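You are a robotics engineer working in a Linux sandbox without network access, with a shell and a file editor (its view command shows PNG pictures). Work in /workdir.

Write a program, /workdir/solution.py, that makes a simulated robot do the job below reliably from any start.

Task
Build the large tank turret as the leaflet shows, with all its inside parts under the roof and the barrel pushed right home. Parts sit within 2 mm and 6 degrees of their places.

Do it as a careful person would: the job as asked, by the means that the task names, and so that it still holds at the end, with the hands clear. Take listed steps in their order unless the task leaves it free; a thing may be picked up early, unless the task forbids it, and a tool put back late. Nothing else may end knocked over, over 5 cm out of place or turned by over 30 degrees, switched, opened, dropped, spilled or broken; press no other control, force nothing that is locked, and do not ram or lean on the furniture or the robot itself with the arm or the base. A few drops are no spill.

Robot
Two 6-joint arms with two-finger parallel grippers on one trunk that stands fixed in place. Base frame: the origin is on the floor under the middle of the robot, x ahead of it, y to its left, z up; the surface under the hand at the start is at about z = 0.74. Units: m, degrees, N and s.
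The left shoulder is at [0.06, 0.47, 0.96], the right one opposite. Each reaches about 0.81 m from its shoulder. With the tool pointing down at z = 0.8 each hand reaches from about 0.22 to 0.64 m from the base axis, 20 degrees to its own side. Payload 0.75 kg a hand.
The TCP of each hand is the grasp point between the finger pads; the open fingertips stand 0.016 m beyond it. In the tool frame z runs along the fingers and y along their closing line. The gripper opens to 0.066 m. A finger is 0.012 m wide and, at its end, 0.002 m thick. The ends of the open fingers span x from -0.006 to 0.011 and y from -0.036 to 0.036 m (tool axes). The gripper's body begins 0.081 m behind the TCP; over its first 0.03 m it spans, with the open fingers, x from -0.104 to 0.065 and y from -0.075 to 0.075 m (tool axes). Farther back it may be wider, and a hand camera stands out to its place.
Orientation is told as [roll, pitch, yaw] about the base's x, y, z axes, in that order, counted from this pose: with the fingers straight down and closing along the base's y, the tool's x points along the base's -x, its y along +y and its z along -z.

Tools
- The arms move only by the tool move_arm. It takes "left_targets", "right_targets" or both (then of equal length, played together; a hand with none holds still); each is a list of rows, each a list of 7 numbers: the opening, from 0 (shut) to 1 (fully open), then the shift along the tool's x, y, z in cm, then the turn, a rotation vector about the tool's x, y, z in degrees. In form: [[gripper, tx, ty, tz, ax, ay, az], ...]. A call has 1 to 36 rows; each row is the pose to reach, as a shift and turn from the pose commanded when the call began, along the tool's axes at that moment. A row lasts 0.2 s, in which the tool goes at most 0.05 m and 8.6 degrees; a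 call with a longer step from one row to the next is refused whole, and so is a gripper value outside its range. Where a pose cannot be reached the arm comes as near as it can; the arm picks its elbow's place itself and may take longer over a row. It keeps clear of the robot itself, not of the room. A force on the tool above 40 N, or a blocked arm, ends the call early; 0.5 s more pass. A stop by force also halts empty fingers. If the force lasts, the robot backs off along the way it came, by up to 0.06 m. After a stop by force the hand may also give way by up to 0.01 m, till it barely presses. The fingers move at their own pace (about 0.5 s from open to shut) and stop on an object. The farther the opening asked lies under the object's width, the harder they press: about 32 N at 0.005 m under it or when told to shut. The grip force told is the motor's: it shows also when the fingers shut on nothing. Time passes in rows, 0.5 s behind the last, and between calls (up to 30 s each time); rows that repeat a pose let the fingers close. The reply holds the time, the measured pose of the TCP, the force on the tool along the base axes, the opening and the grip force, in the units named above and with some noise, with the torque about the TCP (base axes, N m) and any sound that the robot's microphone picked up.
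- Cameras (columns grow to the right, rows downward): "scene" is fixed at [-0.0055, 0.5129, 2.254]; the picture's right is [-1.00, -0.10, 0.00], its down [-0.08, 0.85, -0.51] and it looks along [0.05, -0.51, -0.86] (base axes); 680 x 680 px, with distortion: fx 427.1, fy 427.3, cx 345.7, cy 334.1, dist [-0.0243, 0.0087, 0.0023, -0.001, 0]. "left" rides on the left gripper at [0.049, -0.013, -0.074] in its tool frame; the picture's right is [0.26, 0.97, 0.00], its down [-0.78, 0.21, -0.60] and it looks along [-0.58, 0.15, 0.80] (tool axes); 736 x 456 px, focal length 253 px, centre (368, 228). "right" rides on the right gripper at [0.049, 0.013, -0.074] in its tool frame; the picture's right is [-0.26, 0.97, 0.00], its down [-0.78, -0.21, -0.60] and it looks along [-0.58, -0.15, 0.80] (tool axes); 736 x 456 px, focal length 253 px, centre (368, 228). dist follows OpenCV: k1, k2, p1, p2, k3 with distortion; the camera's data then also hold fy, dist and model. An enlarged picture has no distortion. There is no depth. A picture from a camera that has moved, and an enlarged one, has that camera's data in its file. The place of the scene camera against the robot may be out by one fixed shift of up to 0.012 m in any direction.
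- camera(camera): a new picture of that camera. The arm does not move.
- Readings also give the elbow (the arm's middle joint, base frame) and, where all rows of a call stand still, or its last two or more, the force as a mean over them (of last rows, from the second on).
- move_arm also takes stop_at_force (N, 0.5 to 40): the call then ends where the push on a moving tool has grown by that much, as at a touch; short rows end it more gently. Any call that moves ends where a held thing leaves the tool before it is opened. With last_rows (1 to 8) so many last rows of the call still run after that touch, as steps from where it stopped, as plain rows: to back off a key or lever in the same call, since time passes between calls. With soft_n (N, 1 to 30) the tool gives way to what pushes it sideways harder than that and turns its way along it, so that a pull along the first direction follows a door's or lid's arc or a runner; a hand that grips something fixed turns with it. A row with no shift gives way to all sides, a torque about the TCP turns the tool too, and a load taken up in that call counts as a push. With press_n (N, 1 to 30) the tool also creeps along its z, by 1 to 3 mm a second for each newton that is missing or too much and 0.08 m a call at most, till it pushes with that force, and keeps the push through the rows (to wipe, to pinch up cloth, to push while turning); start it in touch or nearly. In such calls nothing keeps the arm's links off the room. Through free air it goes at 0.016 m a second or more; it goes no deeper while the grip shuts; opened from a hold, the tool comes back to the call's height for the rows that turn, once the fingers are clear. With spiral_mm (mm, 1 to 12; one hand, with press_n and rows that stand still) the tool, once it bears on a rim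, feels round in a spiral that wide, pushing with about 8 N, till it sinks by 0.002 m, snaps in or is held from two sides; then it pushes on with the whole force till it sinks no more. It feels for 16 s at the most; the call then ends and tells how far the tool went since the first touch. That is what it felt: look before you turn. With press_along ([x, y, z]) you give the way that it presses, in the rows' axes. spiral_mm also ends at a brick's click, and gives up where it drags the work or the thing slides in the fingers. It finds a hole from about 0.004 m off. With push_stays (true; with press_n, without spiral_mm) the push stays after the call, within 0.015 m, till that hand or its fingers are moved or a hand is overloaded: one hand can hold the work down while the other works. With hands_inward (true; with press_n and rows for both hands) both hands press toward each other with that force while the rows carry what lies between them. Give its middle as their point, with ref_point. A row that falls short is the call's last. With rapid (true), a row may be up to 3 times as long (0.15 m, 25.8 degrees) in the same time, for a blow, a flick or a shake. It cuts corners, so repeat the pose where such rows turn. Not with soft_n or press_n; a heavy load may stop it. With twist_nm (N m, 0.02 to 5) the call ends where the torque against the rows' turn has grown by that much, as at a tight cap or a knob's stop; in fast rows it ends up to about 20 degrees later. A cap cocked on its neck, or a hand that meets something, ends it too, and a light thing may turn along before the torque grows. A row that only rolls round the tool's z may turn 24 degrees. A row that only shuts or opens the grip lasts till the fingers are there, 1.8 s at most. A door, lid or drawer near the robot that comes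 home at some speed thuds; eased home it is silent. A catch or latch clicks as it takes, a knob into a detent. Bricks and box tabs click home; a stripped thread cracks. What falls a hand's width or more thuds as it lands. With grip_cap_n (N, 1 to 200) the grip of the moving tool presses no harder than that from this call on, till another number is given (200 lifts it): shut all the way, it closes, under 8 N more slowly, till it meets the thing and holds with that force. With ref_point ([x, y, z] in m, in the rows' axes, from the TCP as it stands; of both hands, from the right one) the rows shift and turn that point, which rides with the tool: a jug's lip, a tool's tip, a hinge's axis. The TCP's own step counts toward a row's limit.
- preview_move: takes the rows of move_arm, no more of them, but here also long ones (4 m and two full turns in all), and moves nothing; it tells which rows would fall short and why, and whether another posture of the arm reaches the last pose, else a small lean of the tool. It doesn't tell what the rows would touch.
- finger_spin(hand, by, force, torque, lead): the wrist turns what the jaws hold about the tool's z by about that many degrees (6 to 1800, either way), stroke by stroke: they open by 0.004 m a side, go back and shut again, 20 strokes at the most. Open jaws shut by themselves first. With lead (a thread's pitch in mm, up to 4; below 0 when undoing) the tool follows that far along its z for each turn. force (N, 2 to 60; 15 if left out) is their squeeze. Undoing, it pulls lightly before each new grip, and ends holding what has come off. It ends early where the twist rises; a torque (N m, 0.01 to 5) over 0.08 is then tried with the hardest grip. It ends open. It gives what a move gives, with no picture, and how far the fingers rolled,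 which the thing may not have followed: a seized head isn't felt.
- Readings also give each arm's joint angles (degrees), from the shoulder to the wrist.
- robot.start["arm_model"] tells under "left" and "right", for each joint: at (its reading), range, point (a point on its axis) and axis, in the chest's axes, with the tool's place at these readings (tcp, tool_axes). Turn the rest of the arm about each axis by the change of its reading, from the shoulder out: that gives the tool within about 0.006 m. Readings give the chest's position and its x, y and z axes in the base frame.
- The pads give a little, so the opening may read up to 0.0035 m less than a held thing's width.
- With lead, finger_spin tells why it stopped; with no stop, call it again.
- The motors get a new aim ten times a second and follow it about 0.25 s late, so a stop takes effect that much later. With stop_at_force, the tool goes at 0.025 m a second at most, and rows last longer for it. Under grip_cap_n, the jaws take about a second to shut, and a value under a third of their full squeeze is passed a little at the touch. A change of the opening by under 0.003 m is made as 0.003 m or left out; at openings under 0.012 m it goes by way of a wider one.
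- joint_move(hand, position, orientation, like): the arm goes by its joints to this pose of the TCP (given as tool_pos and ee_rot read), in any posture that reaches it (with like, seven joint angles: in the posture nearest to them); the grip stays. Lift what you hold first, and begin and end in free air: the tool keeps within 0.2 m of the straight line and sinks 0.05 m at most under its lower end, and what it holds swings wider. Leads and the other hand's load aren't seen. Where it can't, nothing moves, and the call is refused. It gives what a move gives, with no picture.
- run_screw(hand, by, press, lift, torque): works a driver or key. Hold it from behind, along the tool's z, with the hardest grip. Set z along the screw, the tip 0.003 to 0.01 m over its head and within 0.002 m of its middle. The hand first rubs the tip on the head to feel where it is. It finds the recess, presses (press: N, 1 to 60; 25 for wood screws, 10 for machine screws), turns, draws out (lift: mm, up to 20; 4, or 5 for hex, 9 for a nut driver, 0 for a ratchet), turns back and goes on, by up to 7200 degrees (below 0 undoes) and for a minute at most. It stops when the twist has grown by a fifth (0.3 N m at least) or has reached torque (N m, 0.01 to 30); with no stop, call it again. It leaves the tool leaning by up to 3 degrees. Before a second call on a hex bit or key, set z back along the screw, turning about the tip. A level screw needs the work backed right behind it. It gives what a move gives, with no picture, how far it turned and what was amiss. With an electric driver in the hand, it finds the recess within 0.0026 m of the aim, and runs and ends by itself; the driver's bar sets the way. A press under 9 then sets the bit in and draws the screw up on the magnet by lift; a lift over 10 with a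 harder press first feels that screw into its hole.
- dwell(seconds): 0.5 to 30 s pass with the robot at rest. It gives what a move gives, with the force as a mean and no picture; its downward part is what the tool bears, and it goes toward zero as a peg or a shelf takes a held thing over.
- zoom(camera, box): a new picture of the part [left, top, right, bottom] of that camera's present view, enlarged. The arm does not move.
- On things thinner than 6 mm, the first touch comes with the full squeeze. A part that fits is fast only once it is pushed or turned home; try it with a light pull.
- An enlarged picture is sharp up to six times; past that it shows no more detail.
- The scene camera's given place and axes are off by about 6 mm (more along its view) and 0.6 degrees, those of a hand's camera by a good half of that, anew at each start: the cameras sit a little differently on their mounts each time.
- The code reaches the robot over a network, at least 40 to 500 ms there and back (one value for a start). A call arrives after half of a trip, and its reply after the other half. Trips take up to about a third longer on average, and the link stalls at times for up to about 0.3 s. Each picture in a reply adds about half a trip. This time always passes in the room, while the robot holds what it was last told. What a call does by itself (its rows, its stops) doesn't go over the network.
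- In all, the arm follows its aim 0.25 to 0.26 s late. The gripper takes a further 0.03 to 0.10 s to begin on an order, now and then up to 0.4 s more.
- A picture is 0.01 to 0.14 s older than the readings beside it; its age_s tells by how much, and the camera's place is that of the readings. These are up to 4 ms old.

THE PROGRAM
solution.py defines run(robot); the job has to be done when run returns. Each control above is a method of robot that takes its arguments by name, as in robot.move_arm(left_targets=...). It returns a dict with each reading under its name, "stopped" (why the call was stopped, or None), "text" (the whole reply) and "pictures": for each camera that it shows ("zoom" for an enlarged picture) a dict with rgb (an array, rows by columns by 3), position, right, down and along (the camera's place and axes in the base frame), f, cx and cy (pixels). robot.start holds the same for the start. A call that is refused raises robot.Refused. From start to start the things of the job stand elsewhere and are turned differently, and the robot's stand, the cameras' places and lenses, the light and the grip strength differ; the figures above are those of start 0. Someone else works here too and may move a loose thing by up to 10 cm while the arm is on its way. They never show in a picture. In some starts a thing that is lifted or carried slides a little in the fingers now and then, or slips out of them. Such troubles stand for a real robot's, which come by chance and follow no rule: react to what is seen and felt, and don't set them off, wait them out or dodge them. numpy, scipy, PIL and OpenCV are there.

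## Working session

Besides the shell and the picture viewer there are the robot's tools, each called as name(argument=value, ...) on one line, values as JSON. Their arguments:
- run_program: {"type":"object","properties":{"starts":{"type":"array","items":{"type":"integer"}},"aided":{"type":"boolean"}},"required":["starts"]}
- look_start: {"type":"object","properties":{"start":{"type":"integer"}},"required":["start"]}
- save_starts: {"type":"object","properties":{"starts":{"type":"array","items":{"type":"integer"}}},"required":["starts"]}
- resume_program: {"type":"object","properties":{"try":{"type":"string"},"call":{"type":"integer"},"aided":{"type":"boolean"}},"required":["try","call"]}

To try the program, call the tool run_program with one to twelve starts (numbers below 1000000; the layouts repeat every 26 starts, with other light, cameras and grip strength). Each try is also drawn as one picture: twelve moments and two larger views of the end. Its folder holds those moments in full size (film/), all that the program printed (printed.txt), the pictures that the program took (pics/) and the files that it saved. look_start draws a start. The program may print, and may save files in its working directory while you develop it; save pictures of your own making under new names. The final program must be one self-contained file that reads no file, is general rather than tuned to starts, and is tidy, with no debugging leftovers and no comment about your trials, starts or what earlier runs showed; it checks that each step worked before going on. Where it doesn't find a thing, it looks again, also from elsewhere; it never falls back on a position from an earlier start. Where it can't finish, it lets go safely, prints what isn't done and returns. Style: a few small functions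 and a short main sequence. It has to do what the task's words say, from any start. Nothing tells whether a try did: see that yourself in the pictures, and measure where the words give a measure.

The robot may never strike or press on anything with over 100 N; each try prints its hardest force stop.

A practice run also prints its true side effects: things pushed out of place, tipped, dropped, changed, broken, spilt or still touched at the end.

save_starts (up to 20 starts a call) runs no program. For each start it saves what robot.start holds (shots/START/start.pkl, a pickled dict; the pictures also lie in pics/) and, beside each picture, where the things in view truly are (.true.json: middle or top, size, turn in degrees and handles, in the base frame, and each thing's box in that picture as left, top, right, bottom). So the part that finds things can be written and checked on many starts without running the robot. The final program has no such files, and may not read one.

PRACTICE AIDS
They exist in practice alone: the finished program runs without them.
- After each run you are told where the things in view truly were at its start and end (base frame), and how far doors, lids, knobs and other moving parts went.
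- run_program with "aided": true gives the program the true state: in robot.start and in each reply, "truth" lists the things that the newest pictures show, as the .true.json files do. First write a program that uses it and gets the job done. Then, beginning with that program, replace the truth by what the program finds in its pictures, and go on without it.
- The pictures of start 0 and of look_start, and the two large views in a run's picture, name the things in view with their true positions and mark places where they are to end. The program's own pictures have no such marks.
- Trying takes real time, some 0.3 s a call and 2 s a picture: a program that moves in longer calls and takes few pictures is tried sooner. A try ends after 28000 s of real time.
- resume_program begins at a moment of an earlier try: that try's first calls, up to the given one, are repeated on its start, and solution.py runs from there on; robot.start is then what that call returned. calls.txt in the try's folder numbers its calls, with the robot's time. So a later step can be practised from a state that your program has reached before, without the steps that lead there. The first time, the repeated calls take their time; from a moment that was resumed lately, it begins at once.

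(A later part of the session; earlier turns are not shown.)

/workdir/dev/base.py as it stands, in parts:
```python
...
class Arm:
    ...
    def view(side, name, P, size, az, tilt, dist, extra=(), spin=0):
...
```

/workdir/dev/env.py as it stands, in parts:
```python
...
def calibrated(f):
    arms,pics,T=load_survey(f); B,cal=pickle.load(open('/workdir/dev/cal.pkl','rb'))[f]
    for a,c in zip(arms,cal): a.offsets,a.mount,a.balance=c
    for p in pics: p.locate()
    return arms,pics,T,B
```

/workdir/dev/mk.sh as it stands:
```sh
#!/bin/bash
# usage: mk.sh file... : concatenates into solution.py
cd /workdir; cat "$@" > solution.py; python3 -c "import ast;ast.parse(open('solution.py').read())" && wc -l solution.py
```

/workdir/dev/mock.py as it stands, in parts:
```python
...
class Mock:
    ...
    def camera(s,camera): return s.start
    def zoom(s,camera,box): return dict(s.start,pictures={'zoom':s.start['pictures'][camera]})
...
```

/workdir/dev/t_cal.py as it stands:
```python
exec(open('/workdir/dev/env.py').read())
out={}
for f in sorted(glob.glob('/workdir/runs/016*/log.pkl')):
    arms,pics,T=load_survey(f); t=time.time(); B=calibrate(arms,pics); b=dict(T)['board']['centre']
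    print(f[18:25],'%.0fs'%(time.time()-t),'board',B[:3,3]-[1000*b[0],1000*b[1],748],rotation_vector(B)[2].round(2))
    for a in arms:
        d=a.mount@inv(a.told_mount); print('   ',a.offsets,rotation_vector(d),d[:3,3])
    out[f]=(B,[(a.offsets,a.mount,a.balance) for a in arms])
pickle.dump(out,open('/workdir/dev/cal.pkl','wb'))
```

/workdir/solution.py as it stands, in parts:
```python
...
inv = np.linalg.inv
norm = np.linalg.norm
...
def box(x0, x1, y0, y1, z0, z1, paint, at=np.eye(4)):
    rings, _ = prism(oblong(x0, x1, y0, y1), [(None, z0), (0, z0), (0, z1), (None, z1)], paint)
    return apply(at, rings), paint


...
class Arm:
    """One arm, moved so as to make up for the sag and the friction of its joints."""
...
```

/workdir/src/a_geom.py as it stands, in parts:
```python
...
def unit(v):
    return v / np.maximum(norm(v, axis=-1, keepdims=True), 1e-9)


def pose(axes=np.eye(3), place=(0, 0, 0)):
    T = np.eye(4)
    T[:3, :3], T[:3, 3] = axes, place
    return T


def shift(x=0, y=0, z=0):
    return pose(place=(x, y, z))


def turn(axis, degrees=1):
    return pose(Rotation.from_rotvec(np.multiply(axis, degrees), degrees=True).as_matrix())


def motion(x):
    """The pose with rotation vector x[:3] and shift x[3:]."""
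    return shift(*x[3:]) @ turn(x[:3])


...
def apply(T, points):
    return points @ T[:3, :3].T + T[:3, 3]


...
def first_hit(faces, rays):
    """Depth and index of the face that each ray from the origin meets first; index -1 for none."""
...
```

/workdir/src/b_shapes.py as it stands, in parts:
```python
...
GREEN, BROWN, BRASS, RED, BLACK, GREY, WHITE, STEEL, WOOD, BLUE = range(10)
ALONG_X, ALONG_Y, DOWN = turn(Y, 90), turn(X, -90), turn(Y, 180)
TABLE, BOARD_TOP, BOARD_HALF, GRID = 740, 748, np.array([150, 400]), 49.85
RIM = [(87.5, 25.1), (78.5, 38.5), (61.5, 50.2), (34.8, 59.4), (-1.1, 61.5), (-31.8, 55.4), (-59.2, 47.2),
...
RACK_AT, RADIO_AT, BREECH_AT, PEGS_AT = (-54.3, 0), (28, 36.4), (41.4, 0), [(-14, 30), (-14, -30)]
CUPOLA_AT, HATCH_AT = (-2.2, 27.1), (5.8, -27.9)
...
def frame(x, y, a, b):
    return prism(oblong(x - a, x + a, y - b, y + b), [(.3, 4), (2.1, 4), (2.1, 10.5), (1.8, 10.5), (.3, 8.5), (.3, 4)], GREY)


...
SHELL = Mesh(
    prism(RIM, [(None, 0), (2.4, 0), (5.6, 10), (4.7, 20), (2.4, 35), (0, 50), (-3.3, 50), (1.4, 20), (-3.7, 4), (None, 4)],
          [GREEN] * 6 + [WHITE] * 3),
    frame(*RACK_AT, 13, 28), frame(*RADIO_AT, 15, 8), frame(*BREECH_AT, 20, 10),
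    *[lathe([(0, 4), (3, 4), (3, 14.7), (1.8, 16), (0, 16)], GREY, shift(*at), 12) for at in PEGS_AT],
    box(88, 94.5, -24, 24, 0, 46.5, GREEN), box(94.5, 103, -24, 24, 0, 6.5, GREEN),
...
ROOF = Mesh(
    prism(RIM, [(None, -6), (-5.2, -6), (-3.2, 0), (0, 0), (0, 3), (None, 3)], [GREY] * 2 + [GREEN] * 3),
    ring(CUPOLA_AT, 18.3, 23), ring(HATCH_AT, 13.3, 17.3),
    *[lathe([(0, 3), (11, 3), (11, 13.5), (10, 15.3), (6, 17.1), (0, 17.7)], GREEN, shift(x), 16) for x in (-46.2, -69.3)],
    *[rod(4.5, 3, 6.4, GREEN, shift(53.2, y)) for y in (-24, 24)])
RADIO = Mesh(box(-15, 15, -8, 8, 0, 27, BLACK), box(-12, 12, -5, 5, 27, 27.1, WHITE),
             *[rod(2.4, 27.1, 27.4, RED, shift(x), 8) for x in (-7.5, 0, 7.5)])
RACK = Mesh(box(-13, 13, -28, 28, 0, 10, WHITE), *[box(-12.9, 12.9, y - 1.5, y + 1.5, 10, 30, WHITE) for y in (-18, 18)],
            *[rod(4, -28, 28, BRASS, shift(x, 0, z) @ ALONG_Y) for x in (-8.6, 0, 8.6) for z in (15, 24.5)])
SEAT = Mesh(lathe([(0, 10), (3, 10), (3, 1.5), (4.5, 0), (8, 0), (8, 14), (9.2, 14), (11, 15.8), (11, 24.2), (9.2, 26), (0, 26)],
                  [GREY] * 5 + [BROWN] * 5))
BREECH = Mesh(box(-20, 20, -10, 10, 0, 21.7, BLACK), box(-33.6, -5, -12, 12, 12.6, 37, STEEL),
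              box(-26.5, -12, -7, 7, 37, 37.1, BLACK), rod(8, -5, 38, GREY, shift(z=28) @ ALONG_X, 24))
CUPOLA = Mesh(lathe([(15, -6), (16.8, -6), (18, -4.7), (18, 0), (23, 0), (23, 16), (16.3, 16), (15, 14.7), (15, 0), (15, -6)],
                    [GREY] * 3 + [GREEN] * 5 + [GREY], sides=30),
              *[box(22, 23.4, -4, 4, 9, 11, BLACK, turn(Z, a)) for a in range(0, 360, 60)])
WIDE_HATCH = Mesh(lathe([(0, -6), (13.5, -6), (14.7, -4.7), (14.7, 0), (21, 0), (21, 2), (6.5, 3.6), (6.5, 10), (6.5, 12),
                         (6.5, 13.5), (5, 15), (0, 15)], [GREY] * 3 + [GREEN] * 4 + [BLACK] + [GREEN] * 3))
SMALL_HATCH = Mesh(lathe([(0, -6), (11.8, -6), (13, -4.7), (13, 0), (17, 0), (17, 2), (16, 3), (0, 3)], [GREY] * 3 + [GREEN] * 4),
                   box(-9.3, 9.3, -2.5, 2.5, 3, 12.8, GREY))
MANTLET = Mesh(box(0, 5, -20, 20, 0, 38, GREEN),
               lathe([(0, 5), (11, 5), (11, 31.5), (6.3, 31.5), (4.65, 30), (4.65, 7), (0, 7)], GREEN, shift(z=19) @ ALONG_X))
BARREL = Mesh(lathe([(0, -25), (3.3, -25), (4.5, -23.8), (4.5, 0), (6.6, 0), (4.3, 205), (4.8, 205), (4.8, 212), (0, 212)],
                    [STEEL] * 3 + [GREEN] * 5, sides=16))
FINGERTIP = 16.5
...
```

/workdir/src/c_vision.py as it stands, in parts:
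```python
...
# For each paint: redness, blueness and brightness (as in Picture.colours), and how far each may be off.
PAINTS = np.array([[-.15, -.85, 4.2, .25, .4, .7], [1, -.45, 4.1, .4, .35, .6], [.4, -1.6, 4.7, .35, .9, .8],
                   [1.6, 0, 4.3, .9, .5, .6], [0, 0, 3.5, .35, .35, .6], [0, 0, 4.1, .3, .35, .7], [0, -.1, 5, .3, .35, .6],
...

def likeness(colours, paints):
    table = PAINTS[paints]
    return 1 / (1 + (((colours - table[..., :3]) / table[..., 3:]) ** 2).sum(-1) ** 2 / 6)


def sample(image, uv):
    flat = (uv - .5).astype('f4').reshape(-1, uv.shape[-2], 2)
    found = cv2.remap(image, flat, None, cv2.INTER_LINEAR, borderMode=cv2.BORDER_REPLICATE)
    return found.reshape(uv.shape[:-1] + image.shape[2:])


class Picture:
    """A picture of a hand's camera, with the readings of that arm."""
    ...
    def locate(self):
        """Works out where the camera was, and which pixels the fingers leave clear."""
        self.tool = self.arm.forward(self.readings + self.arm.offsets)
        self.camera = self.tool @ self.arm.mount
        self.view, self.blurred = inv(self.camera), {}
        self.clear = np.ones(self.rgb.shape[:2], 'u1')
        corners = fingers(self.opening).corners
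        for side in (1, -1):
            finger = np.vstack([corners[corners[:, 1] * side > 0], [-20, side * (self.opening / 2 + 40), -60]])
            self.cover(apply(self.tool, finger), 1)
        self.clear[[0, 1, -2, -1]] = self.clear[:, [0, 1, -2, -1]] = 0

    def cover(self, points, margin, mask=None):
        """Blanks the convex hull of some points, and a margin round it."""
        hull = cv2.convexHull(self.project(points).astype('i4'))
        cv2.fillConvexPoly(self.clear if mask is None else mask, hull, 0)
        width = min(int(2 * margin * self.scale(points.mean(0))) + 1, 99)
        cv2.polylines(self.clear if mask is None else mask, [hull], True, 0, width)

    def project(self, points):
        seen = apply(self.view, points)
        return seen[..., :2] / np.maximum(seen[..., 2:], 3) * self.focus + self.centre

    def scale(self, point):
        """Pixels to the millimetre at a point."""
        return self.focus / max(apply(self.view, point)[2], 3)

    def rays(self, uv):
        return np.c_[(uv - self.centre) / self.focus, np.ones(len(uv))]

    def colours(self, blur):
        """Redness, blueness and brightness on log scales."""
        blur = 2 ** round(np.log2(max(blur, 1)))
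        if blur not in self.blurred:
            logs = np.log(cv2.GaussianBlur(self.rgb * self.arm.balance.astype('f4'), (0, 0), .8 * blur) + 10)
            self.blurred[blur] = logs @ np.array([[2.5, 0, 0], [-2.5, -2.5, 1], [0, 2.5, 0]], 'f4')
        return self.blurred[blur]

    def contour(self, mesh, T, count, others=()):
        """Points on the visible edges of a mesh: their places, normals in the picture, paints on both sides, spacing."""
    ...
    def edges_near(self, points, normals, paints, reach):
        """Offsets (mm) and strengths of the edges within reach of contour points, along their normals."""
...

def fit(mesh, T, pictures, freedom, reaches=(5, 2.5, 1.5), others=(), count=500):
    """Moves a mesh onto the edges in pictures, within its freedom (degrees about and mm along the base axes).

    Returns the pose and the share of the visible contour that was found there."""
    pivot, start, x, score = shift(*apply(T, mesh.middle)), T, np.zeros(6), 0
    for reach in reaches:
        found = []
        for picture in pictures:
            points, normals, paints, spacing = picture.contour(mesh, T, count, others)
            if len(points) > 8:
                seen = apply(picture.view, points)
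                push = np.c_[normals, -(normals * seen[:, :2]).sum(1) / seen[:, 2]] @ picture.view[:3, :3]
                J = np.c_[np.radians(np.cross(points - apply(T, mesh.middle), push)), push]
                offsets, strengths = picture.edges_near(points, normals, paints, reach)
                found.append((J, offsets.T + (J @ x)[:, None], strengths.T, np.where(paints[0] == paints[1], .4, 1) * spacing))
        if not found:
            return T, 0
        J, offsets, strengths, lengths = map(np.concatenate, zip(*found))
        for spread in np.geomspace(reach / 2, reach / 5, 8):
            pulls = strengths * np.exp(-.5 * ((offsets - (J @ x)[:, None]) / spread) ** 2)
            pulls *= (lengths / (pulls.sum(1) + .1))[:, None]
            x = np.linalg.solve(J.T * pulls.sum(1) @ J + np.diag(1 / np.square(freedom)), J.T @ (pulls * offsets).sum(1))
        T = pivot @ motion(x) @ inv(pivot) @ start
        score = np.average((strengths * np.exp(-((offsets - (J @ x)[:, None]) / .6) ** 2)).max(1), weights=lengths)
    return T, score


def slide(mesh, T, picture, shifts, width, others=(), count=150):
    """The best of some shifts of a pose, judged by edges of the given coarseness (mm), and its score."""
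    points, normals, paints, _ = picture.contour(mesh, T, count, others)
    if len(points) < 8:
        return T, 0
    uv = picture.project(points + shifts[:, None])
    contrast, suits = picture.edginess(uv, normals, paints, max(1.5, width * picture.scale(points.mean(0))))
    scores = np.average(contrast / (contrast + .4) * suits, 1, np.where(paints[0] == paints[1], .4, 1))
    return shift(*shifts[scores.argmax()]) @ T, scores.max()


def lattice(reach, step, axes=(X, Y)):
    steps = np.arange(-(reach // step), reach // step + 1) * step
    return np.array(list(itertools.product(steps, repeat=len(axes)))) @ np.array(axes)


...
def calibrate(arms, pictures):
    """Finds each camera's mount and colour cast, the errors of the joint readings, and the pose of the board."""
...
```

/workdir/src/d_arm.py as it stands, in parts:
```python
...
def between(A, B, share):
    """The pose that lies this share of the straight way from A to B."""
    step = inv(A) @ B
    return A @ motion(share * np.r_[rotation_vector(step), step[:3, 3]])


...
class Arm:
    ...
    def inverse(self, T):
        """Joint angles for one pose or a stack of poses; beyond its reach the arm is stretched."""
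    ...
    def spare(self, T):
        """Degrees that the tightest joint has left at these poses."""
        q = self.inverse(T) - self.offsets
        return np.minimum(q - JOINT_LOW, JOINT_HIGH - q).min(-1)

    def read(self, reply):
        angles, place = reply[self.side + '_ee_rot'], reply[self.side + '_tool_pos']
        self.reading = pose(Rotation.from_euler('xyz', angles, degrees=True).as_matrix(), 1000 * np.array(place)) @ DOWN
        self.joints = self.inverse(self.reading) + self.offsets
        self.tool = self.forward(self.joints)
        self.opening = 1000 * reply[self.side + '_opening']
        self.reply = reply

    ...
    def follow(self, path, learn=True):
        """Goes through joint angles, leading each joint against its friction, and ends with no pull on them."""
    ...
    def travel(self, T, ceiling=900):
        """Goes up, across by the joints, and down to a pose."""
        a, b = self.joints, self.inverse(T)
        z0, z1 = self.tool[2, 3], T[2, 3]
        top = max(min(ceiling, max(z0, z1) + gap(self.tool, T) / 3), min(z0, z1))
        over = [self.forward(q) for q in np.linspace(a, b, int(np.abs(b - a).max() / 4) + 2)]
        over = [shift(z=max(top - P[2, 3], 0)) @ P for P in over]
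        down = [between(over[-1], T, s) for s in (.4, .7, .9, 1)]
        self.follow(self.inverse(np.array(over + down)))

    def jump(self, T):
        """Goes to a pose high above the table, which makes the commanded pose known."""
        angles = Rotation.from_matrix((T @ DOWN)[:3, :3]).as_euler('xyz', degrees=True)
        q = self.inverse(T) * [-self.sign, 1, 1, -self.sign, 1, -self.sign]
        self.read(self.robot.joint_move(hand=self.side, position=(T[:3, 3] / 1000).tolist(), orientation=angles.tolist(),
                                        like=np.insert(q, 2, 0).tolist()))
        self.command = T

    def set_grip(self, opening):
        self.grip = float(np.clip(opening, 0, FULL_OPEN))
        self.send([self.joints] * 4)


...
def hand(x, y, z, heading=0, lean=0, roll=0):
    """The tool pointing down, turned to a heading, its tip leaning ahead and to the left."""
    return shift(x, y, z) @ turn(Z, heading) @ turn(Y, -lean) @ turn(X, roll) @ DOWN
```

```bash
cd /workdir; sed -i 's/np.array(\[150, 400\]), 49.85/np.array([150, 400]), 50/' src/b_shapes.py; python3 dev/t_cal.py >/dev/null
cat >> src/b_shapes.py <<'E'


# Fixed on the board, in its frame: the cradle's four blocks, the mantlet's stand, the barrel's rests and the label.
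FITTINGS = [(-24, -11, 29, 69, 9), (121, 134, 29, 69, 9), (35, 75, 144, 158, 9), (35, 75, -62, -48, 9), (-66, -14, -131, -114, 14),
            (-49, -30, -151, -137, 14), (-125, -99, -103, -87, 18), (-125, -99, -239, -223, 18), (-149, -131, 214, 378, 0)]
LEANS, ROUND = (0, 8, -8, 16, -16, 25, -25, 34, -34, 43, -43, 52, -52), range(0, 360, 20)
FLIPS = LEANS + tuple(sign * a for a in (65, 90, 115, 135, 180) for sign in (1, -1))


def grips(width, at, past, headings=(0, 180), leans=LEANS):
    """Tool poses that hold a part round the origin of `at`, with the fingertips that far past it."""
    return [(at @ turn(Z, heading) @ turn(Y, -lean) @ DOWN @ shift(-3.5, 0, past - FINGERTIP), width)
            for heading in headings for lean in leans]


class Part:
    """A thing of the kit: its place in the turret, how it may lie and be held, and where it is now."""

    def __init__(self, name, mesh, place, turns, sink, holds, ups=()):
        self.name, self.mesh, self.place, self.turns, self.sink = name, mesh, place, turns, sink
        self.grips, self.widths = map(np.array, zip(*holds))
        self.rests = [pose(Rotation.align_vectors([Z], [up])[0].as_matrix()) for up in unit(np.array(ups or [Z], float))]
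        self.pose, self.seated = None, False

    def places(self):
        return [self.place @ turn(Z, a) for a in np.arange(0, 360, 360 / self.turns)]


def kit():
    """The parts in the leaflet's order. `turns` counts the ways round that a part fits, `sink` is how deep it goes in."""
    wall = [g for side in (1, -1) for g in grips(3.3, shift(-1, 61 * side, 40) @ turn(X, 9 * side), 10, leans=LEANS[:11])]
    bridge = shift(2.2, -2.7, 3) @ turn(Z, 8.3)
    upside_down = [Z, (1, 0, -1.3), (0, 1, -1.5)]
    return [
        Part('shell', SHELL, np.eye(4), 1, 0, wall),
        Part('rack', RACK, shift(*RACK_AT, 4), 2, 6.5,
             grips(25.5, shift(z=24), 6, (90, 270)) + grips(56, shift(z=18), 6, leans=FLIPS), [Z, X, Y, -Z]),
        Part('radio', RADIO, shift(*RADIO_AT, 4), 2, 6.5,
             grips(16, shift(z=20), 5, leans=FLIPS) + grips(30, shift(z=20), 5, (90, 270), FLIPS), [Z, X, Y, -Z]),
        *[Part('seat', SEAT, shift(*at, 4), 36, 12, grips(22, shift(z=20), 6, ROUND, FLIPS), [Z, (1, 0, .19), -Z]) for at in PEGS_AT],
        Part('breech', BREECH, shift(*BREECH_AT, 4), 1, 6.5,
             grips(24, shift(-14, 0, 29), 7) + grips(37, shift(-12, 0, 18.5) @ turn(X, 90), 5)
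             + grips(37, shift(-12, 0, 18.5) @ turn(X, -90), 5)
             + [g for a in range(-180, 180, 20) for g in grips(16, shift(28, 0, 28) @ turn(X, a), 5, leans=(0, 20, -20))], [Z, Y, -Y, -Z]),
        Part('mantlet', MANTLET, shift(95, 0, 6.5), 1, 32,
             grips(22, shift(21, 0, 19), 6, leans=FLIPS)
             + [g for a in (-90, -45, 45, 90) for g in grips(22, shift(21, 0, 19) @ turn(X, a), 6, leans=(0, 20, -20))],
             [(-.285, 0, 1), Z, X, Y, -Y, (-.285, 0, -1)]),
        Part('roof', ROOF, shift(z=50), 1, 6, grips(24.5, bridge, 6, leans=LEANS[:9]) + grips(22, shift(-46.2, 0, 10), 5.5, leans=LEANS[:11])),
        Part('small hatch', SMALL_HATCH, shift(*HATCH_AT, 56), 2, 6,
             grips(5, shift(z=9), 4) + grips(18.6, shift(z=9), 4, (90, 270)) + grips(34, shift(z=1), 3, range(0, 360, 45), FLIPS[7:]), upside_down),
        Part('cupola', CUPOLA, shift(*CUPOLA_AT, 56), 6, 6, grips(46, shift(z=9), 6, range(0, 360, 30), FLIPS), [Z, -Z, X]),
        Part('wide hatch', WIDE_HATCH, shift(*CUPOLA_AT, 72), 36, 6,
             grips(13, shift(z=10), 4.5, ROUND) + grips(42, shift(z=1), 3, (0, 180), FLIPS[7:]), upside_down[:2]),
        Part('barrel', BARREL, shift(126.5, 0, 25.5) @ ALONG_X, 36, 25,
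             [g for a in range(-40, 41, 10) for g in grips(12.3, shift(z=45) @ turn(Z, a) @ turn(Y, -90), 4, leans=LEANS[:9])], [-X])]
E
cat > src/e_scene.py <<'E'


# ---------------------------------------------------------------- finding the parts

CELL = 2
PLAN = lattice(600, CELL).reshape(601, 601, 3)[190:430]  # points of the board's plane, in the board's frame
RESTING, LEANING = np.array([.4, .4, 30, 30, 30, .4]), np.array([10, 10, 30, 30, 30, 4])


def cells(points):
    """Rows and columns of the plan under points in the board's frame."""
    return np.clip(np.round((points[..., :2] - PLAN[0, 0, :2]) / CELL).astype(int), 0, np.array(PLAN.shape[:2]) - 1)


def stamp(mesh, T, size):
    """The outline of a mesh from above, as a square picture round its middle."""
    image = np.zeros((2 * size + 1,) * 2, 'u1')
    corners = apply(T, mesh.corners) - apply(T, mesh.middle)
    return cv2.fillConvexPoly(image, cv2.convexHull(np.round(corners[:, 1::-1] / CELL + size).astype('i4')), 1)


class Scene:
    """The board and what is known of the parts."""

    def __init__(self, board, parts):
        self.board, self.parts = board, parts

    def floor(self, points):
        inside = (np.abs(apply(inv(self.board), points)[..., :2]) < BOARD_HALF).all(-1)
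        return self.board[2, 3] - np.where(inside, 0, BOARD_TOP - TABLE)

    def grounded(self, part, T):
        """The pose raised or lowered till the part touches the board or the table."""
        corners = apply(T, part.mesh.corners)
        return shift(z=(self.floor(corners) - corners[:, 2]).max()) @ T

    def lying(self, part, spot, attitude):
        return self.grounded(part, shift(*spot[:2]) @ attitude @ shift(*-part.mesh.middle))

    def slope(self, spot, reach):
        """The axis about which a thing would tip off the board's edge here, or None if the edge is out of reach."""
        place = apply(inv(self.board), spot)[:2]
        beyond = np.abs(place) - BOARD_HALF
        if abs(beyond.max()) < reach:
            return np.cross(Z, self.board[:3, beyond.argmax()] * np.sign(place[beyond.argmax()]))

    def blank(self, picture):
        """Hides the fittings and the known parts in a picture."""
        for x0, x1, y0, y1, z in FITTINGS:
            picture.cover(box(x0, x1, y0, y1, 0, z, WOOD, self.board)[0].reshape(-1, 3), 1)

    def likeliest(self, part, pictures, tried):
        """The pose, lying flat, at which a part's colours and outline best show against their surroundings."""
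        points = apply(self.board, PLAN + [0, 0, min(part.mesh.corners[:, 2].max() / 2, 15)])
        known = [p for p in self.parts if p.pose is not None]
        shown, weight = 0, 1e-3
        for picture in pictures:
            clear, uv = picture.clear.copy(), picture.project(points)
            free = np.max([likeness(picture.colours(1), paint) for paint in part.colours], 0)
            for other in known:
                picture.cover(apply(other.pose, other.mesh.corners), 3, free)
            steep = sample(clear, uv) * unit(picture.camera[:3, 3] - points)[..., 2] ** 6
            shown, weight = shown + steep * sample(free, uv), weight + steep
        shown, size, best = (shown / weight).astype('f4'), int(part.mesh.radius / CELL) + 8, []
        allowed = np.min([norm(points[..., :2] - spot[:2], axis=-1) for spot in tried + [np.zeros(2)]], 0) > 15
        for heading in np.arange(0, 180, 500 / part.mesh.radius):
            inner = stamp(part.mesh, turn(Z, heading) @ part.rests[0], size)
            outer = cv2.dilate(inner, np.ones((13, 13))) - cv2.dilate(inner, np.ones((5, 5)))
            scores = cv2.filter2D(shown, -1, inner / inner.sum() - outer / outer.sum()) * allowed
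            best.append((scores.max(), heading, scores.argmax()))
        score, heading, cell = max(best)
        return points.reshape(-1, 3)[cell], heading, score
E
python3 - <<'E'
s=open('/workdir/src/b_shapes.py').read()
s=s.replace("        self.pose, self.seated = None, False\n","        self.colours = {'shell': [GREEN, WHITE], 'rack': [BRASS, WHITE], 'radio': [BLACK, RED, WHITE], 'seat': [BROWN], 'breech': [BLACK, GREY, WHITE]}.get(name, [GREEN])\n        self.pose, self.seated = None, False\n")
open('/workdir/src/b_shapes.py','w').write(s)
E
cat >> dev/env.py <<'E'
NAME={'small':'small hatch','wide':'wide hatch'}
def truth_pose(part,x):
    "pose from the truth, for upright parts"
    R=turn(Z,x['yaw'])@(part.rests[0] if part.name=='barrel' or (part.name=='mantlet' and x['tilt']>8) else np.eye(4))
    return shift(*np.array(x['centre'])*1000)@R@shift(*-part.mesh.middle)
E
cat > dev/t_paint.py <<'E'
exec(open('/workdir/dev/env.py').read())
parts={p.name:p for p in kit()}; D={}; ims=[]
for f in sorted(glob.glob('/workdir/runs/016*/log.pkl')):
    arms,pics,T,B=calibrated(f); b=np.array(dict(T)['board']['centre'])*1000; fix=B@shift(-b[0],-b[1],-748); row=[]
    for k,x in T:
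        p=parts.get(NAME.get(k,k))
        if p is None or (x['tilt']>3 and k not in('mantlet',)): continue
        P0=fix@truth_pose(p,x); P,s=fit(p.mesh,P0,pics,RESTING,(4,2.5,2),count=200); row.append('%s %.2f %.1f'%(k[:3],s,norm(apply(P,p.mesh.middle)-apply(P0,p.mesh.middle))))
        for pic in pics:
            c=pic.project(apply(P,p.mesh.middle)); r=pic.scale(apply(P,p.mesh.middle))*p.mesh.radius
            uv=c+np.random.uniform(-r,r,(300,2)); F=apply(pic.view@P,p.mesh.faces)
            if F[...,2].min()<20: continue
            H=[np.r_[p.mesh.paints,-1][first_hit(F,pic.rays(uv+d))[1]] for d in ([0,0],[1.5,0],[-1.5,0],[0,1.5],[0,-1.5])]
            ok=(np.ptp(H,axis=0)==0)&(sample(pic.clear,uv)>0)&(H[0]>=0); C=sample(pic.colours(1),uv)
            for paint in set(H[0][ok]): D.setdefault((paint,k),[]).append(C[ok&(H[0]==paint)])
    print(f[18:25],*row)
    for pic in pics:
        for paint,k,P in ((BLUE,'',np.random.uniform([-140,-390,0],[140,390,0],(200,3))),(WOOD,'',np.random.uniform([-200,-390,-8],[-155,390,-8],(200,3)))):
            uv=pic.project(apply(B,P)); D.setdefault((paint,k),[]).append(sample(pic.colours(1),uv)[sample(pic.clear,uv)>0])
for k in sorted(D):
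    v=np.concatenate(D[k]); print('GREEN BROWN BRASS RED BLACK GREY WHITE STEEL WOOD BLUE'.split()[k[0]],k[1].ljust(8),len(v),*np.percentile(v,[8,50,92],0).T)
E
python3 dev/t_paint.py
```

```text
start1/ bre 0.31 1.0 rad 0.27 1.5 rac 0.24 1.1 sea 0.31 1.2 sea 0.28 0.7 roo 0.34 1.6 cup 0.29 0.5 wid 0.37 0.9 man 0.42 1.2 bar 0.62 0.5 she 0.29 0.8
start13 bre 0.29 1.8 rad 0.23 1.9 rac 0.29 1.8 sea 0.36 1.6 sea 0.31 1.0 roo 0.32 1.7 cup 0.25 0.3 wid 0.41 1.4 sma 0.35 0.9 man 0.34 0.6 bar 0.50 1.0 she 0.31 1.0
start19 bre 0.28 1.8 rad 0.19 1.9 sea 0.28 1.0 sea 0.25 1.3 wid 0.35 0.4 sma 0.34 0.6 man 0.24 0.9 she 0.24 1.4
start2/ rad 0.26 1.4 rac 0.28 1.7 sea 0.25 0.5 sea 0.31 0.6 roo 0.34 1.8 cup 0.31 0.8 wid 0.39 0.7 man 0.26 1.2 bar 0.61 0.3 she 0.27 1.0
start22 rad 0.21 2.0 rac 0.23 0.5 sea 0.28 0.9 sea 0.20 1.0 roo 0.29 1.2 cup 0.23 0.3 wid 0.37 0.4 sma 0.29 1.4 man 0.32 1.9 bar 0.50 0.8 she 0.28 1.3
start25 rad 0.20 0.7 rac 0.27 0.8 sea 0.26 0.7 roo 0.35 1.1 cup 0.24 0.9 wid 0.39 0.7 man 0.36 0.6 bar 0.43 0.4 she 0.30 0.8
start5/ bre 0.36 1.5 rad 0.36 1.5 sea 0.32 0.5 roo 0.34 1.8 cup 0.23 0.5 wid 0.36 0.3 man 0.25 0.9 bar 0.55 0.5 she 0.27 1.1
start6/ bre 0.40 1.9 rad 0.24 1.7 rac 0.19 2.1 sea 0.25 1.5 roo 0.33 1.8 cup 0.28 0.5 wid 0.36 0.4 sma 0.34 0.8 man 0.34 0.3 bar 0.60 1.1 she 0.26 1.2
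GREEN barrel   237 [-0.2  -0.15 -0.09] [-1.04 -0.89 -0.72] [4.32 4.72 4.88]
GREEN cupola   5047 [-0.38 -0.17 -0.1 ] [-0.98 -0.8  -0.43] [3.5  4.57 4.92]
GREEN mantlet  3824 [-0.33 -0.19 -0.09] [-1.06 -0.86 -0.47] [3.7  4.31 4.81]
GREEN roof     4082 [-0.27 -0.16 -0.12] [-1.11 -0.99 -0.46] [4.2  4.67 4.83]
GREEN shell    2008 [-0.35 -0.23 -0.11] [-1.01 -0.84 -0.48] [3.69 4.08 4.67]
GREEN small    2316 [-0.19 -0.14 -0.11] [-0.98 -0.85 -0.67] [4.54 4.73 4.87]
GREEN wide     5970 [-0.18 -0.13 -0.09] [-1.   -0.83 -0.66] [4.54 4.77 4.91]
BROWN seat     5673 [0.63 0.81 0.92] [-0.73 -0.58 -0.29] [3.74 4.44 4.69]
BRASS rack     1698 [0.2  0.53 0.81] [-2.35 -1.57 -0.73] [4.01 4.57 5.27]
RED radio    57 [1.01 1.3  1.72] [-0.48 -0.4  -0.32] [4.28 4.46 4.67]
BLACK breech   351 [-0.25 -0.01  0.25] [-0.42  0.    0.32] [3.5  4.03 4.31]
BLACK cupola   1 [-0.16 -0.16 -0.16] [-0.27 -0.27 -0.27] [3.7 3.7 3.7]
BLACK radio    2530 [-0.29  0.02  0.26] [-0.36  0.    0.37] [3.27 3.63 4.25]
GREY breech   529 [-0.05  0.02  0.08] [-0.14 -0.04  0.09] [4.08 4.47 4.79]
GREY cupola   92 [-0.37 -0.2  -0.1 ] [-0.43  0.05  0.25] [3.5 3.8 4.1]
GREY seat     1011 [-0.48 -0.16  0.19] [-0.3   0.27  0.54] [3.38 3.71 4.04]
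GREY shell    159 [-0.03  0.02  0.07] [-0.29 -0.16 -0.07] [3.84 4.17 4.53]
GREY small    795 [-0.15 -0.04  0.02] [-0.52 -0.1   0.03] [3.76 4.3  4.82]
WHITE rack     533 [-0.07  0.06  0.17] [-0.36 -0.15  0.03] [4.2  4.67 5.47]
WHITE radio    218 [-0.    0.04  0.16] [-0.29 -0.24 -0.21] [4.94 5.14 5.3 ]
WHITE shell    2786 [-0.01  0.07  0.14] [-0.43 -0.28 -0.22] [4.51 4.96 5.28]
STEEL barrel   16 [-0.1   0.01  0.09] [-0.06  0.03  0.15] [4.64 4.95 5.22]
STEEL breech   538 [-0.53  0.02  0.28] [-0.48 -0.05  0.51] [4.29 4.67 5.38]
WOOD          6649 [0.36 0.44 0.52] [-0.94 -0.8  -0.64] [4.66 5.01 5.2 ]
BLUE          7229 [-0.9  -0.82  0.05] [-0.89  0.7   0.75] [4.24 4.71 4.93]
```

```bash
cd /workdir; python3 - <<'E'
s=open('src/c_vision.py').read()
a=s.index("PAINTS = "); b=s.index("def likeness")
s=s[:a]+'''PAINTS = np.array([[-.2, -.8, 4.3, .17, .3, .65], [.8, -.55, 4.25, .2, .25, .6], [.52, -1.7, 4.6, .3, .65, .7],
                   [1.4, -.4, 4.4, .5, .3, .6], [0, 0, 3.55, .27, .35, .5], [-.05, 0, 4.1, .25, .35, .6], [.06, -.2, 4.9, .17, .25, .6],
                   [0, 0, 4.6, .4, .5, .9], [.44, -.8, 4.9, .12, .2, .45], [-.82, .7, 4.6, .2, .2, .5], [0, 0, 0, 99, 99, 99]], 'f4')


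'''+s[b:]
a=s.index("def fit("); b=s.index("def slide(")
s=s[:a]+'''def fit(mesh, T, pictures, freedom, reaches=(5, 2.5, 1.5), others=(), count=500):
    """Moves a mesh onto the edges in pictures, within its freedom (degrees about and mm along the base axes).

    Returns the pose and the share of the visible contour that was found there."""
    pivot, start, x, score = shift(*apply(T, mesh.middle)), T, np.zeros(6), 0
    for reach in reaches:
        found = []
        for picture in pictures:
            points, normals, paints, spacing = picture.contour(mesh, T, count, others)
            if len(points) > 8:
                seen = apply(picture.view, points)
                push = np.c_[normals, -(normals * seen[:, :2]).sum(1) / seen[:, 2]] @ picture.view[:3, :3]
                J = np.c_[np.radians(np.cross(points - apply(T, mesh.middle), push)), push]
                grain = np.maximum(1, 2.5 * seen[:, 2] / picture.focus)
                offsets, strengths = picture.edges_near(points, normals, paints, reach)
                lengths = np.where(paints[0] == paints[1], .4, 1) * spacing / grain ** 2
                found.append((J, offsets.T + (J @ x)[:, None], strengths.T, lengths))
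        if not found:
            return T, 0
        J, offsets, strengths, lengths = map(np.concatenate, zip(*found))
        for spread in np.geomspace(reach / 2, reach / 5, 8):
            pulls = strengths * np.exp(-.5 * ((offsets - (J @ x)[:, None]) / spread) ** 2)
            pulls *= (lengths / (pulls.sum(1) + .1))[:, None]
            x = np.linalg.solve(J.T * pulls.sum(1) @ J + np.diag(1 / np.square(freedom)), J.T @ (pulls * offsets).sum(1))
        T = pivot @ motion(x) @ inv(pivot) @ start
        score = np.average((strengths * np.exp(-((offsets - (J @ x)[:, None]) / .8) ** 2)).max(1), weights=lengths)
    return T, score


'''+s[b:]
open('src/c_vision.py','w').write(s)

s=open('src/d_arm.py').read()
s=s.replace('''    def set_grip(self''','''    def look(self, point=None, size=0):
        """A picture, enlarged round a point if one is given."""
        if point is None:
            return Picture(self, self.robot.camera(camera=self.side)['pictures'][self.side])
        data = self.robot.start['pictures'][self.side]
        seen, whole = apply(inv(self.tool @ self.mount), point), np.array(data['rgb'].shape[1::-1])
        half = whole / 2 * np.clip(2 * size * data['f'] / seen[2] / whole[1], 1 / 6, 1)
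        middle = np.clip(seen[:2] / seen[2] * data['f'] + [data['cx'], data['cy']], half, whole - half)
        window = np.r_[middle - half, middle + half].round().astype(int).tolist()
        return Picture(self, self.robot.zoom(camera=self.side, box=window)['pictures']['zoom'])

    def viewpoint(self, point, distance=220):
        """A pose from which the camera sees a point clear of the fingers, from as steeply above as the arm can."""
        heading = np.degrees(np.arctan2(*(point - self.shoulder)[1::-1]))
        aim = apply(self.mount, distance * unit(np.array([0, -.45, 1])))
        poses = np.array([shift(*point) @ hand(0, 0, 0, heading, lean) @ shift(*-aim) for lean in range(0, 55, 5)])
        return poses[np.argmax(np.minimum(self.spare(poses), 8))]

    def set_grip(self''')
s=s.replace("""        down = [between(over[-1], T, s) for s in (.4, .7, .9, 1)]
        self.follow(self.inverse(np.array(over + down)))""","""        self.follow(self.inverse(np.array(over[:-1] + [between(over[-2], T, s) for s in (.4, .7, .9, 1)])))""")
open('src/d_arm.py','w').write(s)

s=open('src/e_scene.py').read()
s+='''
    def refit(self, part, T, pictures, reaches=(5, 2.5, 1.5)):
        """Fits a loose part to pictures, standing as it can on the board, on the table or on the edge between them."""
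        others = [(p.mesh, p.pose) for p in self.near(T, part)]
        on_edge = np.ptp(self.floor(apply(T, part.mesh.corners))) > 0
        for stage in (reaches[:2], reaches[1:]):
            T, score = fit(part.mesh, self.grounded(part, T), pictures, LEANING if on_edge else RESTING, stage, others, 300)
        return T, score

    def near(self, T, part):
        middle = apply(T, part.mesh.middle)
        return [p for p in self.parts if p is not part and p.pose is not None
                and norm(apply(p.pose, p.mesh.middle) - middle) < p.mesh.radius + part.mesh.radius + 20]

    def identify(self, part, pictures, spot, heading):
        """The pose near a spot in which a part fits the pictures best, and its score. The first picture is the close one."""
        axis, found = self.slope(spot, part.mesh.radius), []
        large = part.mesh.radius > 60
        tips = [np.eye(4)] + ([] if axis is None or large else [turn(axis, 15), turn(axis, 30)])
        for rest, tip in itertools.product(part.rests, tips):
            headings = np.arange(0, 360 / (part.turns if abs(rest[2, 2]) > .999 else 1), 15)
            for a in heading + np.r_[-6:7:2, 174:187:2] if large else headings:
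                T = self.lying(part, spot, tip @ turn(Z, a) @ rest)
                found.append(slide(part.mesh, T, pictures[0], lattice(18, 2), 1.5))
        found.sort(key=lambda pair: -pair[1])
        return max((self.refit(part, T, pictures) for T, _ in found[:6]), key=lambda pair: pair[1])
'''
open('src/e_scene.py','w').write(s)
E
cat > dev/t_prop.py <<'E'
exec(open('/workdir/dev/env.py').read())
for f in sorted(glob.glob('/workdir/runs/016*/log.pkl')):
    arms,pics,T,B=calibrated(f); b=np.array(dict(T)['board']['centre'])*1000; fix=B@shift(-b[0],-b[1],-748); row=[]; t0=time.time()
    parts=kit(); S=Scene(B,parts)
    for p in pics: S.blank(p)
    for p in sorted(parts,key=lambda p:-p.mesh.radius):
        tried=[]; seq=''
        while p.pose is None and len(tried)<5:
            spot,h,s=S.likeliest(p,pics,tried); tried.append(spot)
            d,k,x=min(((norm(apply(fix,np.array(x['centre'])*1000)[:2]-spot[:2]),NAME.get(k,k),x) for k,x in T if k not in('board',)),key=lambda a:a[0])
            seq+=' %s%.0f/%.2f'%(k[:2] if k!=p.name else '',d,s)
            q=[q for q in parts if q.name==k and q.pose is None and q.colours==p.colours]
            if d<25 and q: q[0].pose=fix@truth_pose(q[0],x)
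        if seq: row.append(p.name[:3]+':'+seq+';')
    print(f[18:25],'%.0fs'%(time.time()-t0),*row)
E
python3 dev/t_prop.py
```

```text
start1/ 7s bar: 19/0.50; she: 8/0.65; roo: 2/0.74; bre: ra109/0.69 se261/0.59 se249/0.58 ra99/0.57 se237/0.56; rac: 1/0.45; man: wi4/0.68 cu3/0.52 tu110/0.50 2/0.50; rad: 2/0.67; sma: 1/0.61; sea: 6/0.80; sea: 4/0.75;
start13 9s bar: 19/0.52; she: ro13/0.64 ro11/0.63 ro7/0.61 ro20/0.59 7/0.59; roo: 1/0.78; bre: 219/0.65 ma120/0.65 204/0.63 172/0.61 190/0.60; rac: 4/0.70; man: wi4/0.77 6/0.51; cup: 4/0.52; rad: 2/0.77; sma: 0/0.72; sea: 2/0.73; sea: 1/0.67;
start19 5s bar: sh48/0.32 sh42/0.32 9/0.31; she: 5/0.54; roo: 3/0.63; bre: 12/0.71; rac: 2/0.43; man: 6/0.79; cup: wi2/0.66 4/0.54; rad: 6/0.57; sma: 0/0.70; sea: 4/0.86; sea: 4/0.76;
start2/ 5s bar: 25/0.50 9/0.49; she: 5/0.59; roo: 3/0.72; bre: 4/0.63; rac: 0/0.65; man: wi2/0.76 cu3/0.57 11/0.55; rad: 2/0.73; sma: tu104/0.63 tu89/0.52 1/0.52; sea: 5/0.79; sea: 6/0.67;
start22 7s bar: 3/0.53; she: ro3/0.64 ro13/0.64 ro13/0.62 ro19/0.61 ro17/0.60; roo: 1/0.79; bre: 2/0.62; rac: 1/0.48; man: 0/0.78; cup: wi2/0.65 6/0.54; rad: 6/0.56; sma: 0/0.73; sea: 3/0.78; sea: 0/0.74;
start25 6s bar: 1/0.49; she: 5/0.64; roo: 3/0.75; bre: ba112/0.73 ba117/0.62 ba109/0.61 2/0.58; rac: 1/0.63; man: wi3/0.74 2/0.59; cup: 2/0.49; rad: 2/0.68; sma: 0/0.57; sea: 3/0.73; sea: 7/0.37;
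start5/ 9s bar: 2/0.51; she: ro1/0.59 ro14/0.58 ro15/0.57 ro21/0.56 5/0.56; roo: 4/0.73; bre: 5/0.52; rac: br70/0.32 ma200/0.32 br57/0.28 8/0.27; man: wi6/0.72 3/0.55; cup: 5/0.56; rad: 4/0.79; sma: 1/0.65; sea: 3/0.72; sea: 12/0.22;
start6/ 5s bar: 17/0.50; she: 6/0.55; roo: 1/0.69; bre: 10/0.80; rac: 9/0.37; man: 10/0.80; cup: wi1/0.61 7/0.56; rad: 1/0.68; sma: 1/0.70; sea: 6/0.65; sea: 10/0.34;
```

```bash
cd /workdir; python3 - <<'E'
s=open('src/e_scene.py').read()
s=s.replace("[190:430]","[160:450]")
a=s.index("    def likeliest"); b=s.index("    def refit")
s=s[:a]+'''    def likeliest(self, part, pictures, tried):
        """The spot and heading at which a part's colours and outline best stand out, and by how much."""
        points = apply(self.board, PLAN + [0, 0, 12])
        shown, weight = 0, 1e-3
        for picture in pictures:
            colours, uv = picture.colours(1), picture.project(points)
            maps = np.dstack([np.max([likeness(colours, paint) for paint in paints], 0) for paints in (part.colours, [WOOD, BLUE])])
            for x0, x1, y0, y1, z in FITTINGS:
                picture.cover(box(x0, x1, y0, y1, 0, z, WOOD, self.board)[0].reshape(-1, 3), 0, maps, (0, 1))
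            for other in self.known():
                picture.cover(apply(other.pose, other.mesh.corners), 3, maps, (0, 1))
            steep = (sample(picture.clear, uv) * unit(picture.camera[:3, 3] - points)[..., 2] ** 6)[..., None]
            shown, weight = shown + steep * sample(maps, uv), weight + steep
        own, ground = np.moveaxis(shown / weight, 2, 0).astype('f4')
        size, best = int(part.mesh.radius / CELL) + 8, []
        own *= cv2.morphologyEx(ground, cv2.MORPH_CLOSE, np.ones((size + 20,) * 2))  # leaves out mats, leaflet and floor
        allowed = np.min([norm(points[..., :2] - spot[:2], axis=-1) for spot in tried + [np.zeros(2)]], 0) > 20
        for heading in np.arange(0, 180, 500 / part.mesh.radius):
            inner = stamp(part.mesh, turn(Z, heading) @ part.rests[0], size)
            outer = cv2.dilate(inner, np.ones((13, 13))) - cv2.dilate(inner, np.ones((5, 5)))
            scores = cv2.filter2D(own, -1, inner / inner.sum() - outer / outer.sum()) * allowed
            best.append((scores.max(), heading, scores.argmax()))
        score, heading, cell = max(best)
        return points.reshape(-1, 3)[cell], heading, score

    def known(self):
        return [part for part in self.parts if part.pose is not None]

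'''+s[b:]
a=s.index("    def blank"); b=s.index("    def likeliest"); s=s[:a]+s[b:]
s=s.replace("lattice(18, 2)","lattice(16 + part.mesh.radius / 8, 2)")
s=s.replace("[p for p in self.parts if p is not part and p.pose is not None\n","[p for p in self.known() if p is not part\n")
open('src/e_scene.py','w').write(s)
s=open('src/c_vision.py').read()
a=s.index("    def cover("); b=s.index("    def project(")
s=s[:a]+'''    def cover(self, points, margin, image, value=0):
        """Paints over the convex hull of some points, and a margin round it."""
        hull = cv2.convexHull(self.project(points).astype('i4'))
        cv2.fillConvexPoly(image, hull, value)
        cv2.polylines(image, [hull], True, value, min(int(2 * margin * self.scale(points.mean(0))) + 1, 99))

'''+s[b:]
s=s.replace("self.cover(apply(self.tool, finger), 1)","self.cover(apply(self.tool, finger), 1, self.clear)")
open('src/c_vision.py','w').write(s)
s=open('src/b_shapes.py').read()
s=s.replace("'seat': [BROWN]","'seat': [BROWN, GREY]")
open('src/b_shapes.py','w').write(s)
E
sed -i 's/    for p in pics: S.blank(p)//; s/for p in sorted(parts,key=lambda p:-p.mesh.radius):/for p in [parts[k] for k in (7,0,11,9,10,6,8,1,2,5,3,4)]:/' dev/t_prop.py; python3 dev/t_prop.py
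cat > src/f_bench.py <<'E'


# ---------------------------------------------------------------- the work

# Poses of the left hand (mirrored for the right) that show the table: x, y, z, heading, lean, roll. The first is the parking pose.
SURVEY = [(260, 380, 970, 0, 0, 0), (400, 340, 970, 0, 12, 0), (480, 300, 970, -10, 26, 0), (460, 100, 970, 0, 25, 0),
          (290, 110, 970, -10, 0, 0), (400, 130, 900, -90, 5, -15), (400, 260, 900, 70, 0, 15)]
SEARCH_ORDER = ['roof', 'shell', 'barrel', 'cupola', 'wide hatch', 'mantlet', 'small hatch', 'rack', 'radio', 'breech', 'seat']


def survey_poses(arm):
    return [hand(x, y * arm.sign, z, heading * arm.sign, lean, roll * arm.sign) for x, y, z, heading, lean, roll in SURVEY]


class Bench:
    """Both arms at work in the scene."""

    def __init__(self, robot):
        self.arms, self.parts = [Arm(robot, side) for side in ('left', 'right')], kit()
        self.busy = self.scene = None

    def use(self, arm):
        """Parks the arm that was last at work, unless it is this one."""
        if self.busy not in (arm, None):
            self.busy.travel(survey_poses(self.busy)[0])
        self.busy = arm
        return arm

    def survey(self, count=len(SURVEY)):
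        pictures = []
        for arm in self.arms:
            for T in survey_poses(arm)[:count]:
                self.use(arm).travel(T)
                pictures.append(arm.look())
        return pictures

    def begin(self):
        for arm in self.arms:
            arm.jump(survey_poses(arm)[0])
        pictures = self.survey()
        self.scene = Scene(calibrate(self.arms, pictures), self.parts)
        self.search(pictures)

    def close_look(self, point, size):
        arm = self.use(min(self.arms, key=lambda a: norm(point - a.shoulder) - 30 * (a is self.busy)))
        arm.travel(arm.viewpoint(point))
        return arm.look(point, size)

    def search(self, pictures):
        """Finds the parts whose place is not known: picks likely spots in the pictures and looks at each from near."""
        for part in sorted(self.parts, key=lambda p: SEARCH_ORDER.index(p.name)):
            tried = []
            while part.pose is None and len(tried) < 4:
                spot, heading, _ = self.scene.likeliest(part, pictures, tried)
                views = [self.close_look(spot, part.mesh.radius + 25)] + pictures
                rivals = [p for p in self.parts if p.pose is None and p.colours == part.colours and abs(p.mesh.radius - part.mesh.radius) < 15]
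                (T, score), best = max(((self.scene.identify(p, views, spot, heading), p) for p in rivals), key=lambda found: found[0][1])
                note('search', part=part.name, spot=spot, heading=heading, best=best.name, T=T, score=score)
                if score > .2:
                    best.pose = T
                else:
                    tried.append(spot)
E
cat > dev/logger.py <<'E'


import pickle, time
np.set_printoptions(legacy='1.25', suppress=True, precision=1, linewidth=200)
LOG = []


def note(what, **k):
    LOG.append((what, copy.deepcopy(k)))


class Spy:
    "passes calls on, and keeps pictures, readings and truth"
    def __init__(s, robot): s.robot, s.start, s.Refused, s.calls = robot, robot.start, robot.Refused, 0
    def __getattr__(s, name):
        def call(**k):
            r = getattr(s.robot, name)(**k); s.calls += 1
            if 'truth' in r and r.get('pictures'): LOG.append(('truth', r['truth']))
            return r
        return call


_init = Picture.__init__
def _logged(self, arm, data):
    _init(self, arm, data); self.index = sum(e[0] == 'picture' for e in LOG)
    d = dict(data); d['rgb'] = cv2.imencode('.png', data['rgb'])[1]
    LOG.append(('picture', dict(side=arm.side, data=d, reply={k: v for k, v in arm.reply.items() if k not in ('pictures', 'truth', 'arm_model')}, call=getattr(arm.robot, 'calls', 0))))
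Picture.__init__ = _logged


def save(bench, robot):
    cal = bench.scene and (bench.scene.board, [(a.offsets, a.mount, a.balance, a.told_mount) for a in bench.arms])
    pickle.dump(dict(start=robot.start, log=LOG, cal=cal), open('log.pkl', 'wb'))
E
cat > dev/x_search.py <<'E'


def run(robot):
    bench = Bench(Spy(robot))
    try:
        bench.begin()
    finally:
        save(bench, robot)
    print([p.name for p in bench.parts if p.pose is None], round(time.process_time()))
E
dev/mk.sh src/*.py dev/logger.py dev/x_search.py
```

```text
start1/ 9s roo: 2/0.72; she: 5/0.65; bar: 1/0.47; cup: wi3/0.58 2/0.55; man: 0/0.50; sma: 1/0.56; rac: 2/0.44; rad: 2/0.67; bre: 17/0.32; sea: 6/0.76; sea: 2/0.72;
start13 9s roo: 3/0.76; she: 4/0.64; bar: 3/0.49; cup: wi1/0.66 3/0.53; man: 8/0.50; sma: 2/0.67; rac: 2/0.69; rad: 2/0.75; bre: 4/0.53; sea: 2/0.78; sea: 1/0.67;
start19 13s roo: 7/0.60; she: 1/0.57; bar: 14/0.36; cup: ma3/0.74 wi5/0.64 2/0.54; sma: 4/0.64; rac: br24/0.49 2/0.43; rad: br6/0.63 br38/0.60 br14/0.49 se5/0.44 se3/0.43; bre: 14/0.69; sea: 4/0.84; sea: 4/0.74;
start2/ 9s roo: 5/0.70; she: 5/0.60; bar: 11/0.52; cup: wi1/0.65 3/0.61; man: 12/0.53; sma: 3/0.47; rac: 2/0.65; rad: 4/0.73; bre: 4/0.59; sea: 5/0.76; sea: 6/0.70;
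start22 11s roo: 3/0.77; she: 3/0.59; bar: 1/0.57; cup: ma4/0.68 wi4/0.64 4/0.55; sma: 4/0.67; rac: 4/0.48; rad: br16/0.56 br14/0.53 sh145/0.47 se1/0.43 9/0.42; bre: 4/0.60; sea: 3/0.78; sea: 2/0.70;
start25 8s roo: 4/0.74; she: 7/0.63; bar: 15/0.47; cup: wi3/0.62 0/0.52; man: 9/0.58; sma: 0/0.53; rac: 1/0.63; rad: 2/0.67; bre: 5/0.47; sea: 3/0.74; sea: 1/0.49;
start5/ 9s roo: 5/0.71; she: 5/0.58; bar: 6/0.55; cup: wi4/0.63 3/0.57; man: 5/0.53; sma: 2/0.58; rac: br19/0.37 8/0.27; rad: 4/0.79; bre: 13/0.45; sea: 3/0.72; sea: 2/0.52;
start6/ 10s roo: 5/0.67; she: 5/0.58; bar: 15/0.47; cup: ma5/0.66 5/0.60; wid: 3/0.73; sma: 3/0.66; rac: br21/0.51 br0/0.38 7/0.37; rad: 1/0.67; bre: 12/0.78; sea: 4/0.62; sea: 0/0.34;
848 solution.py
```

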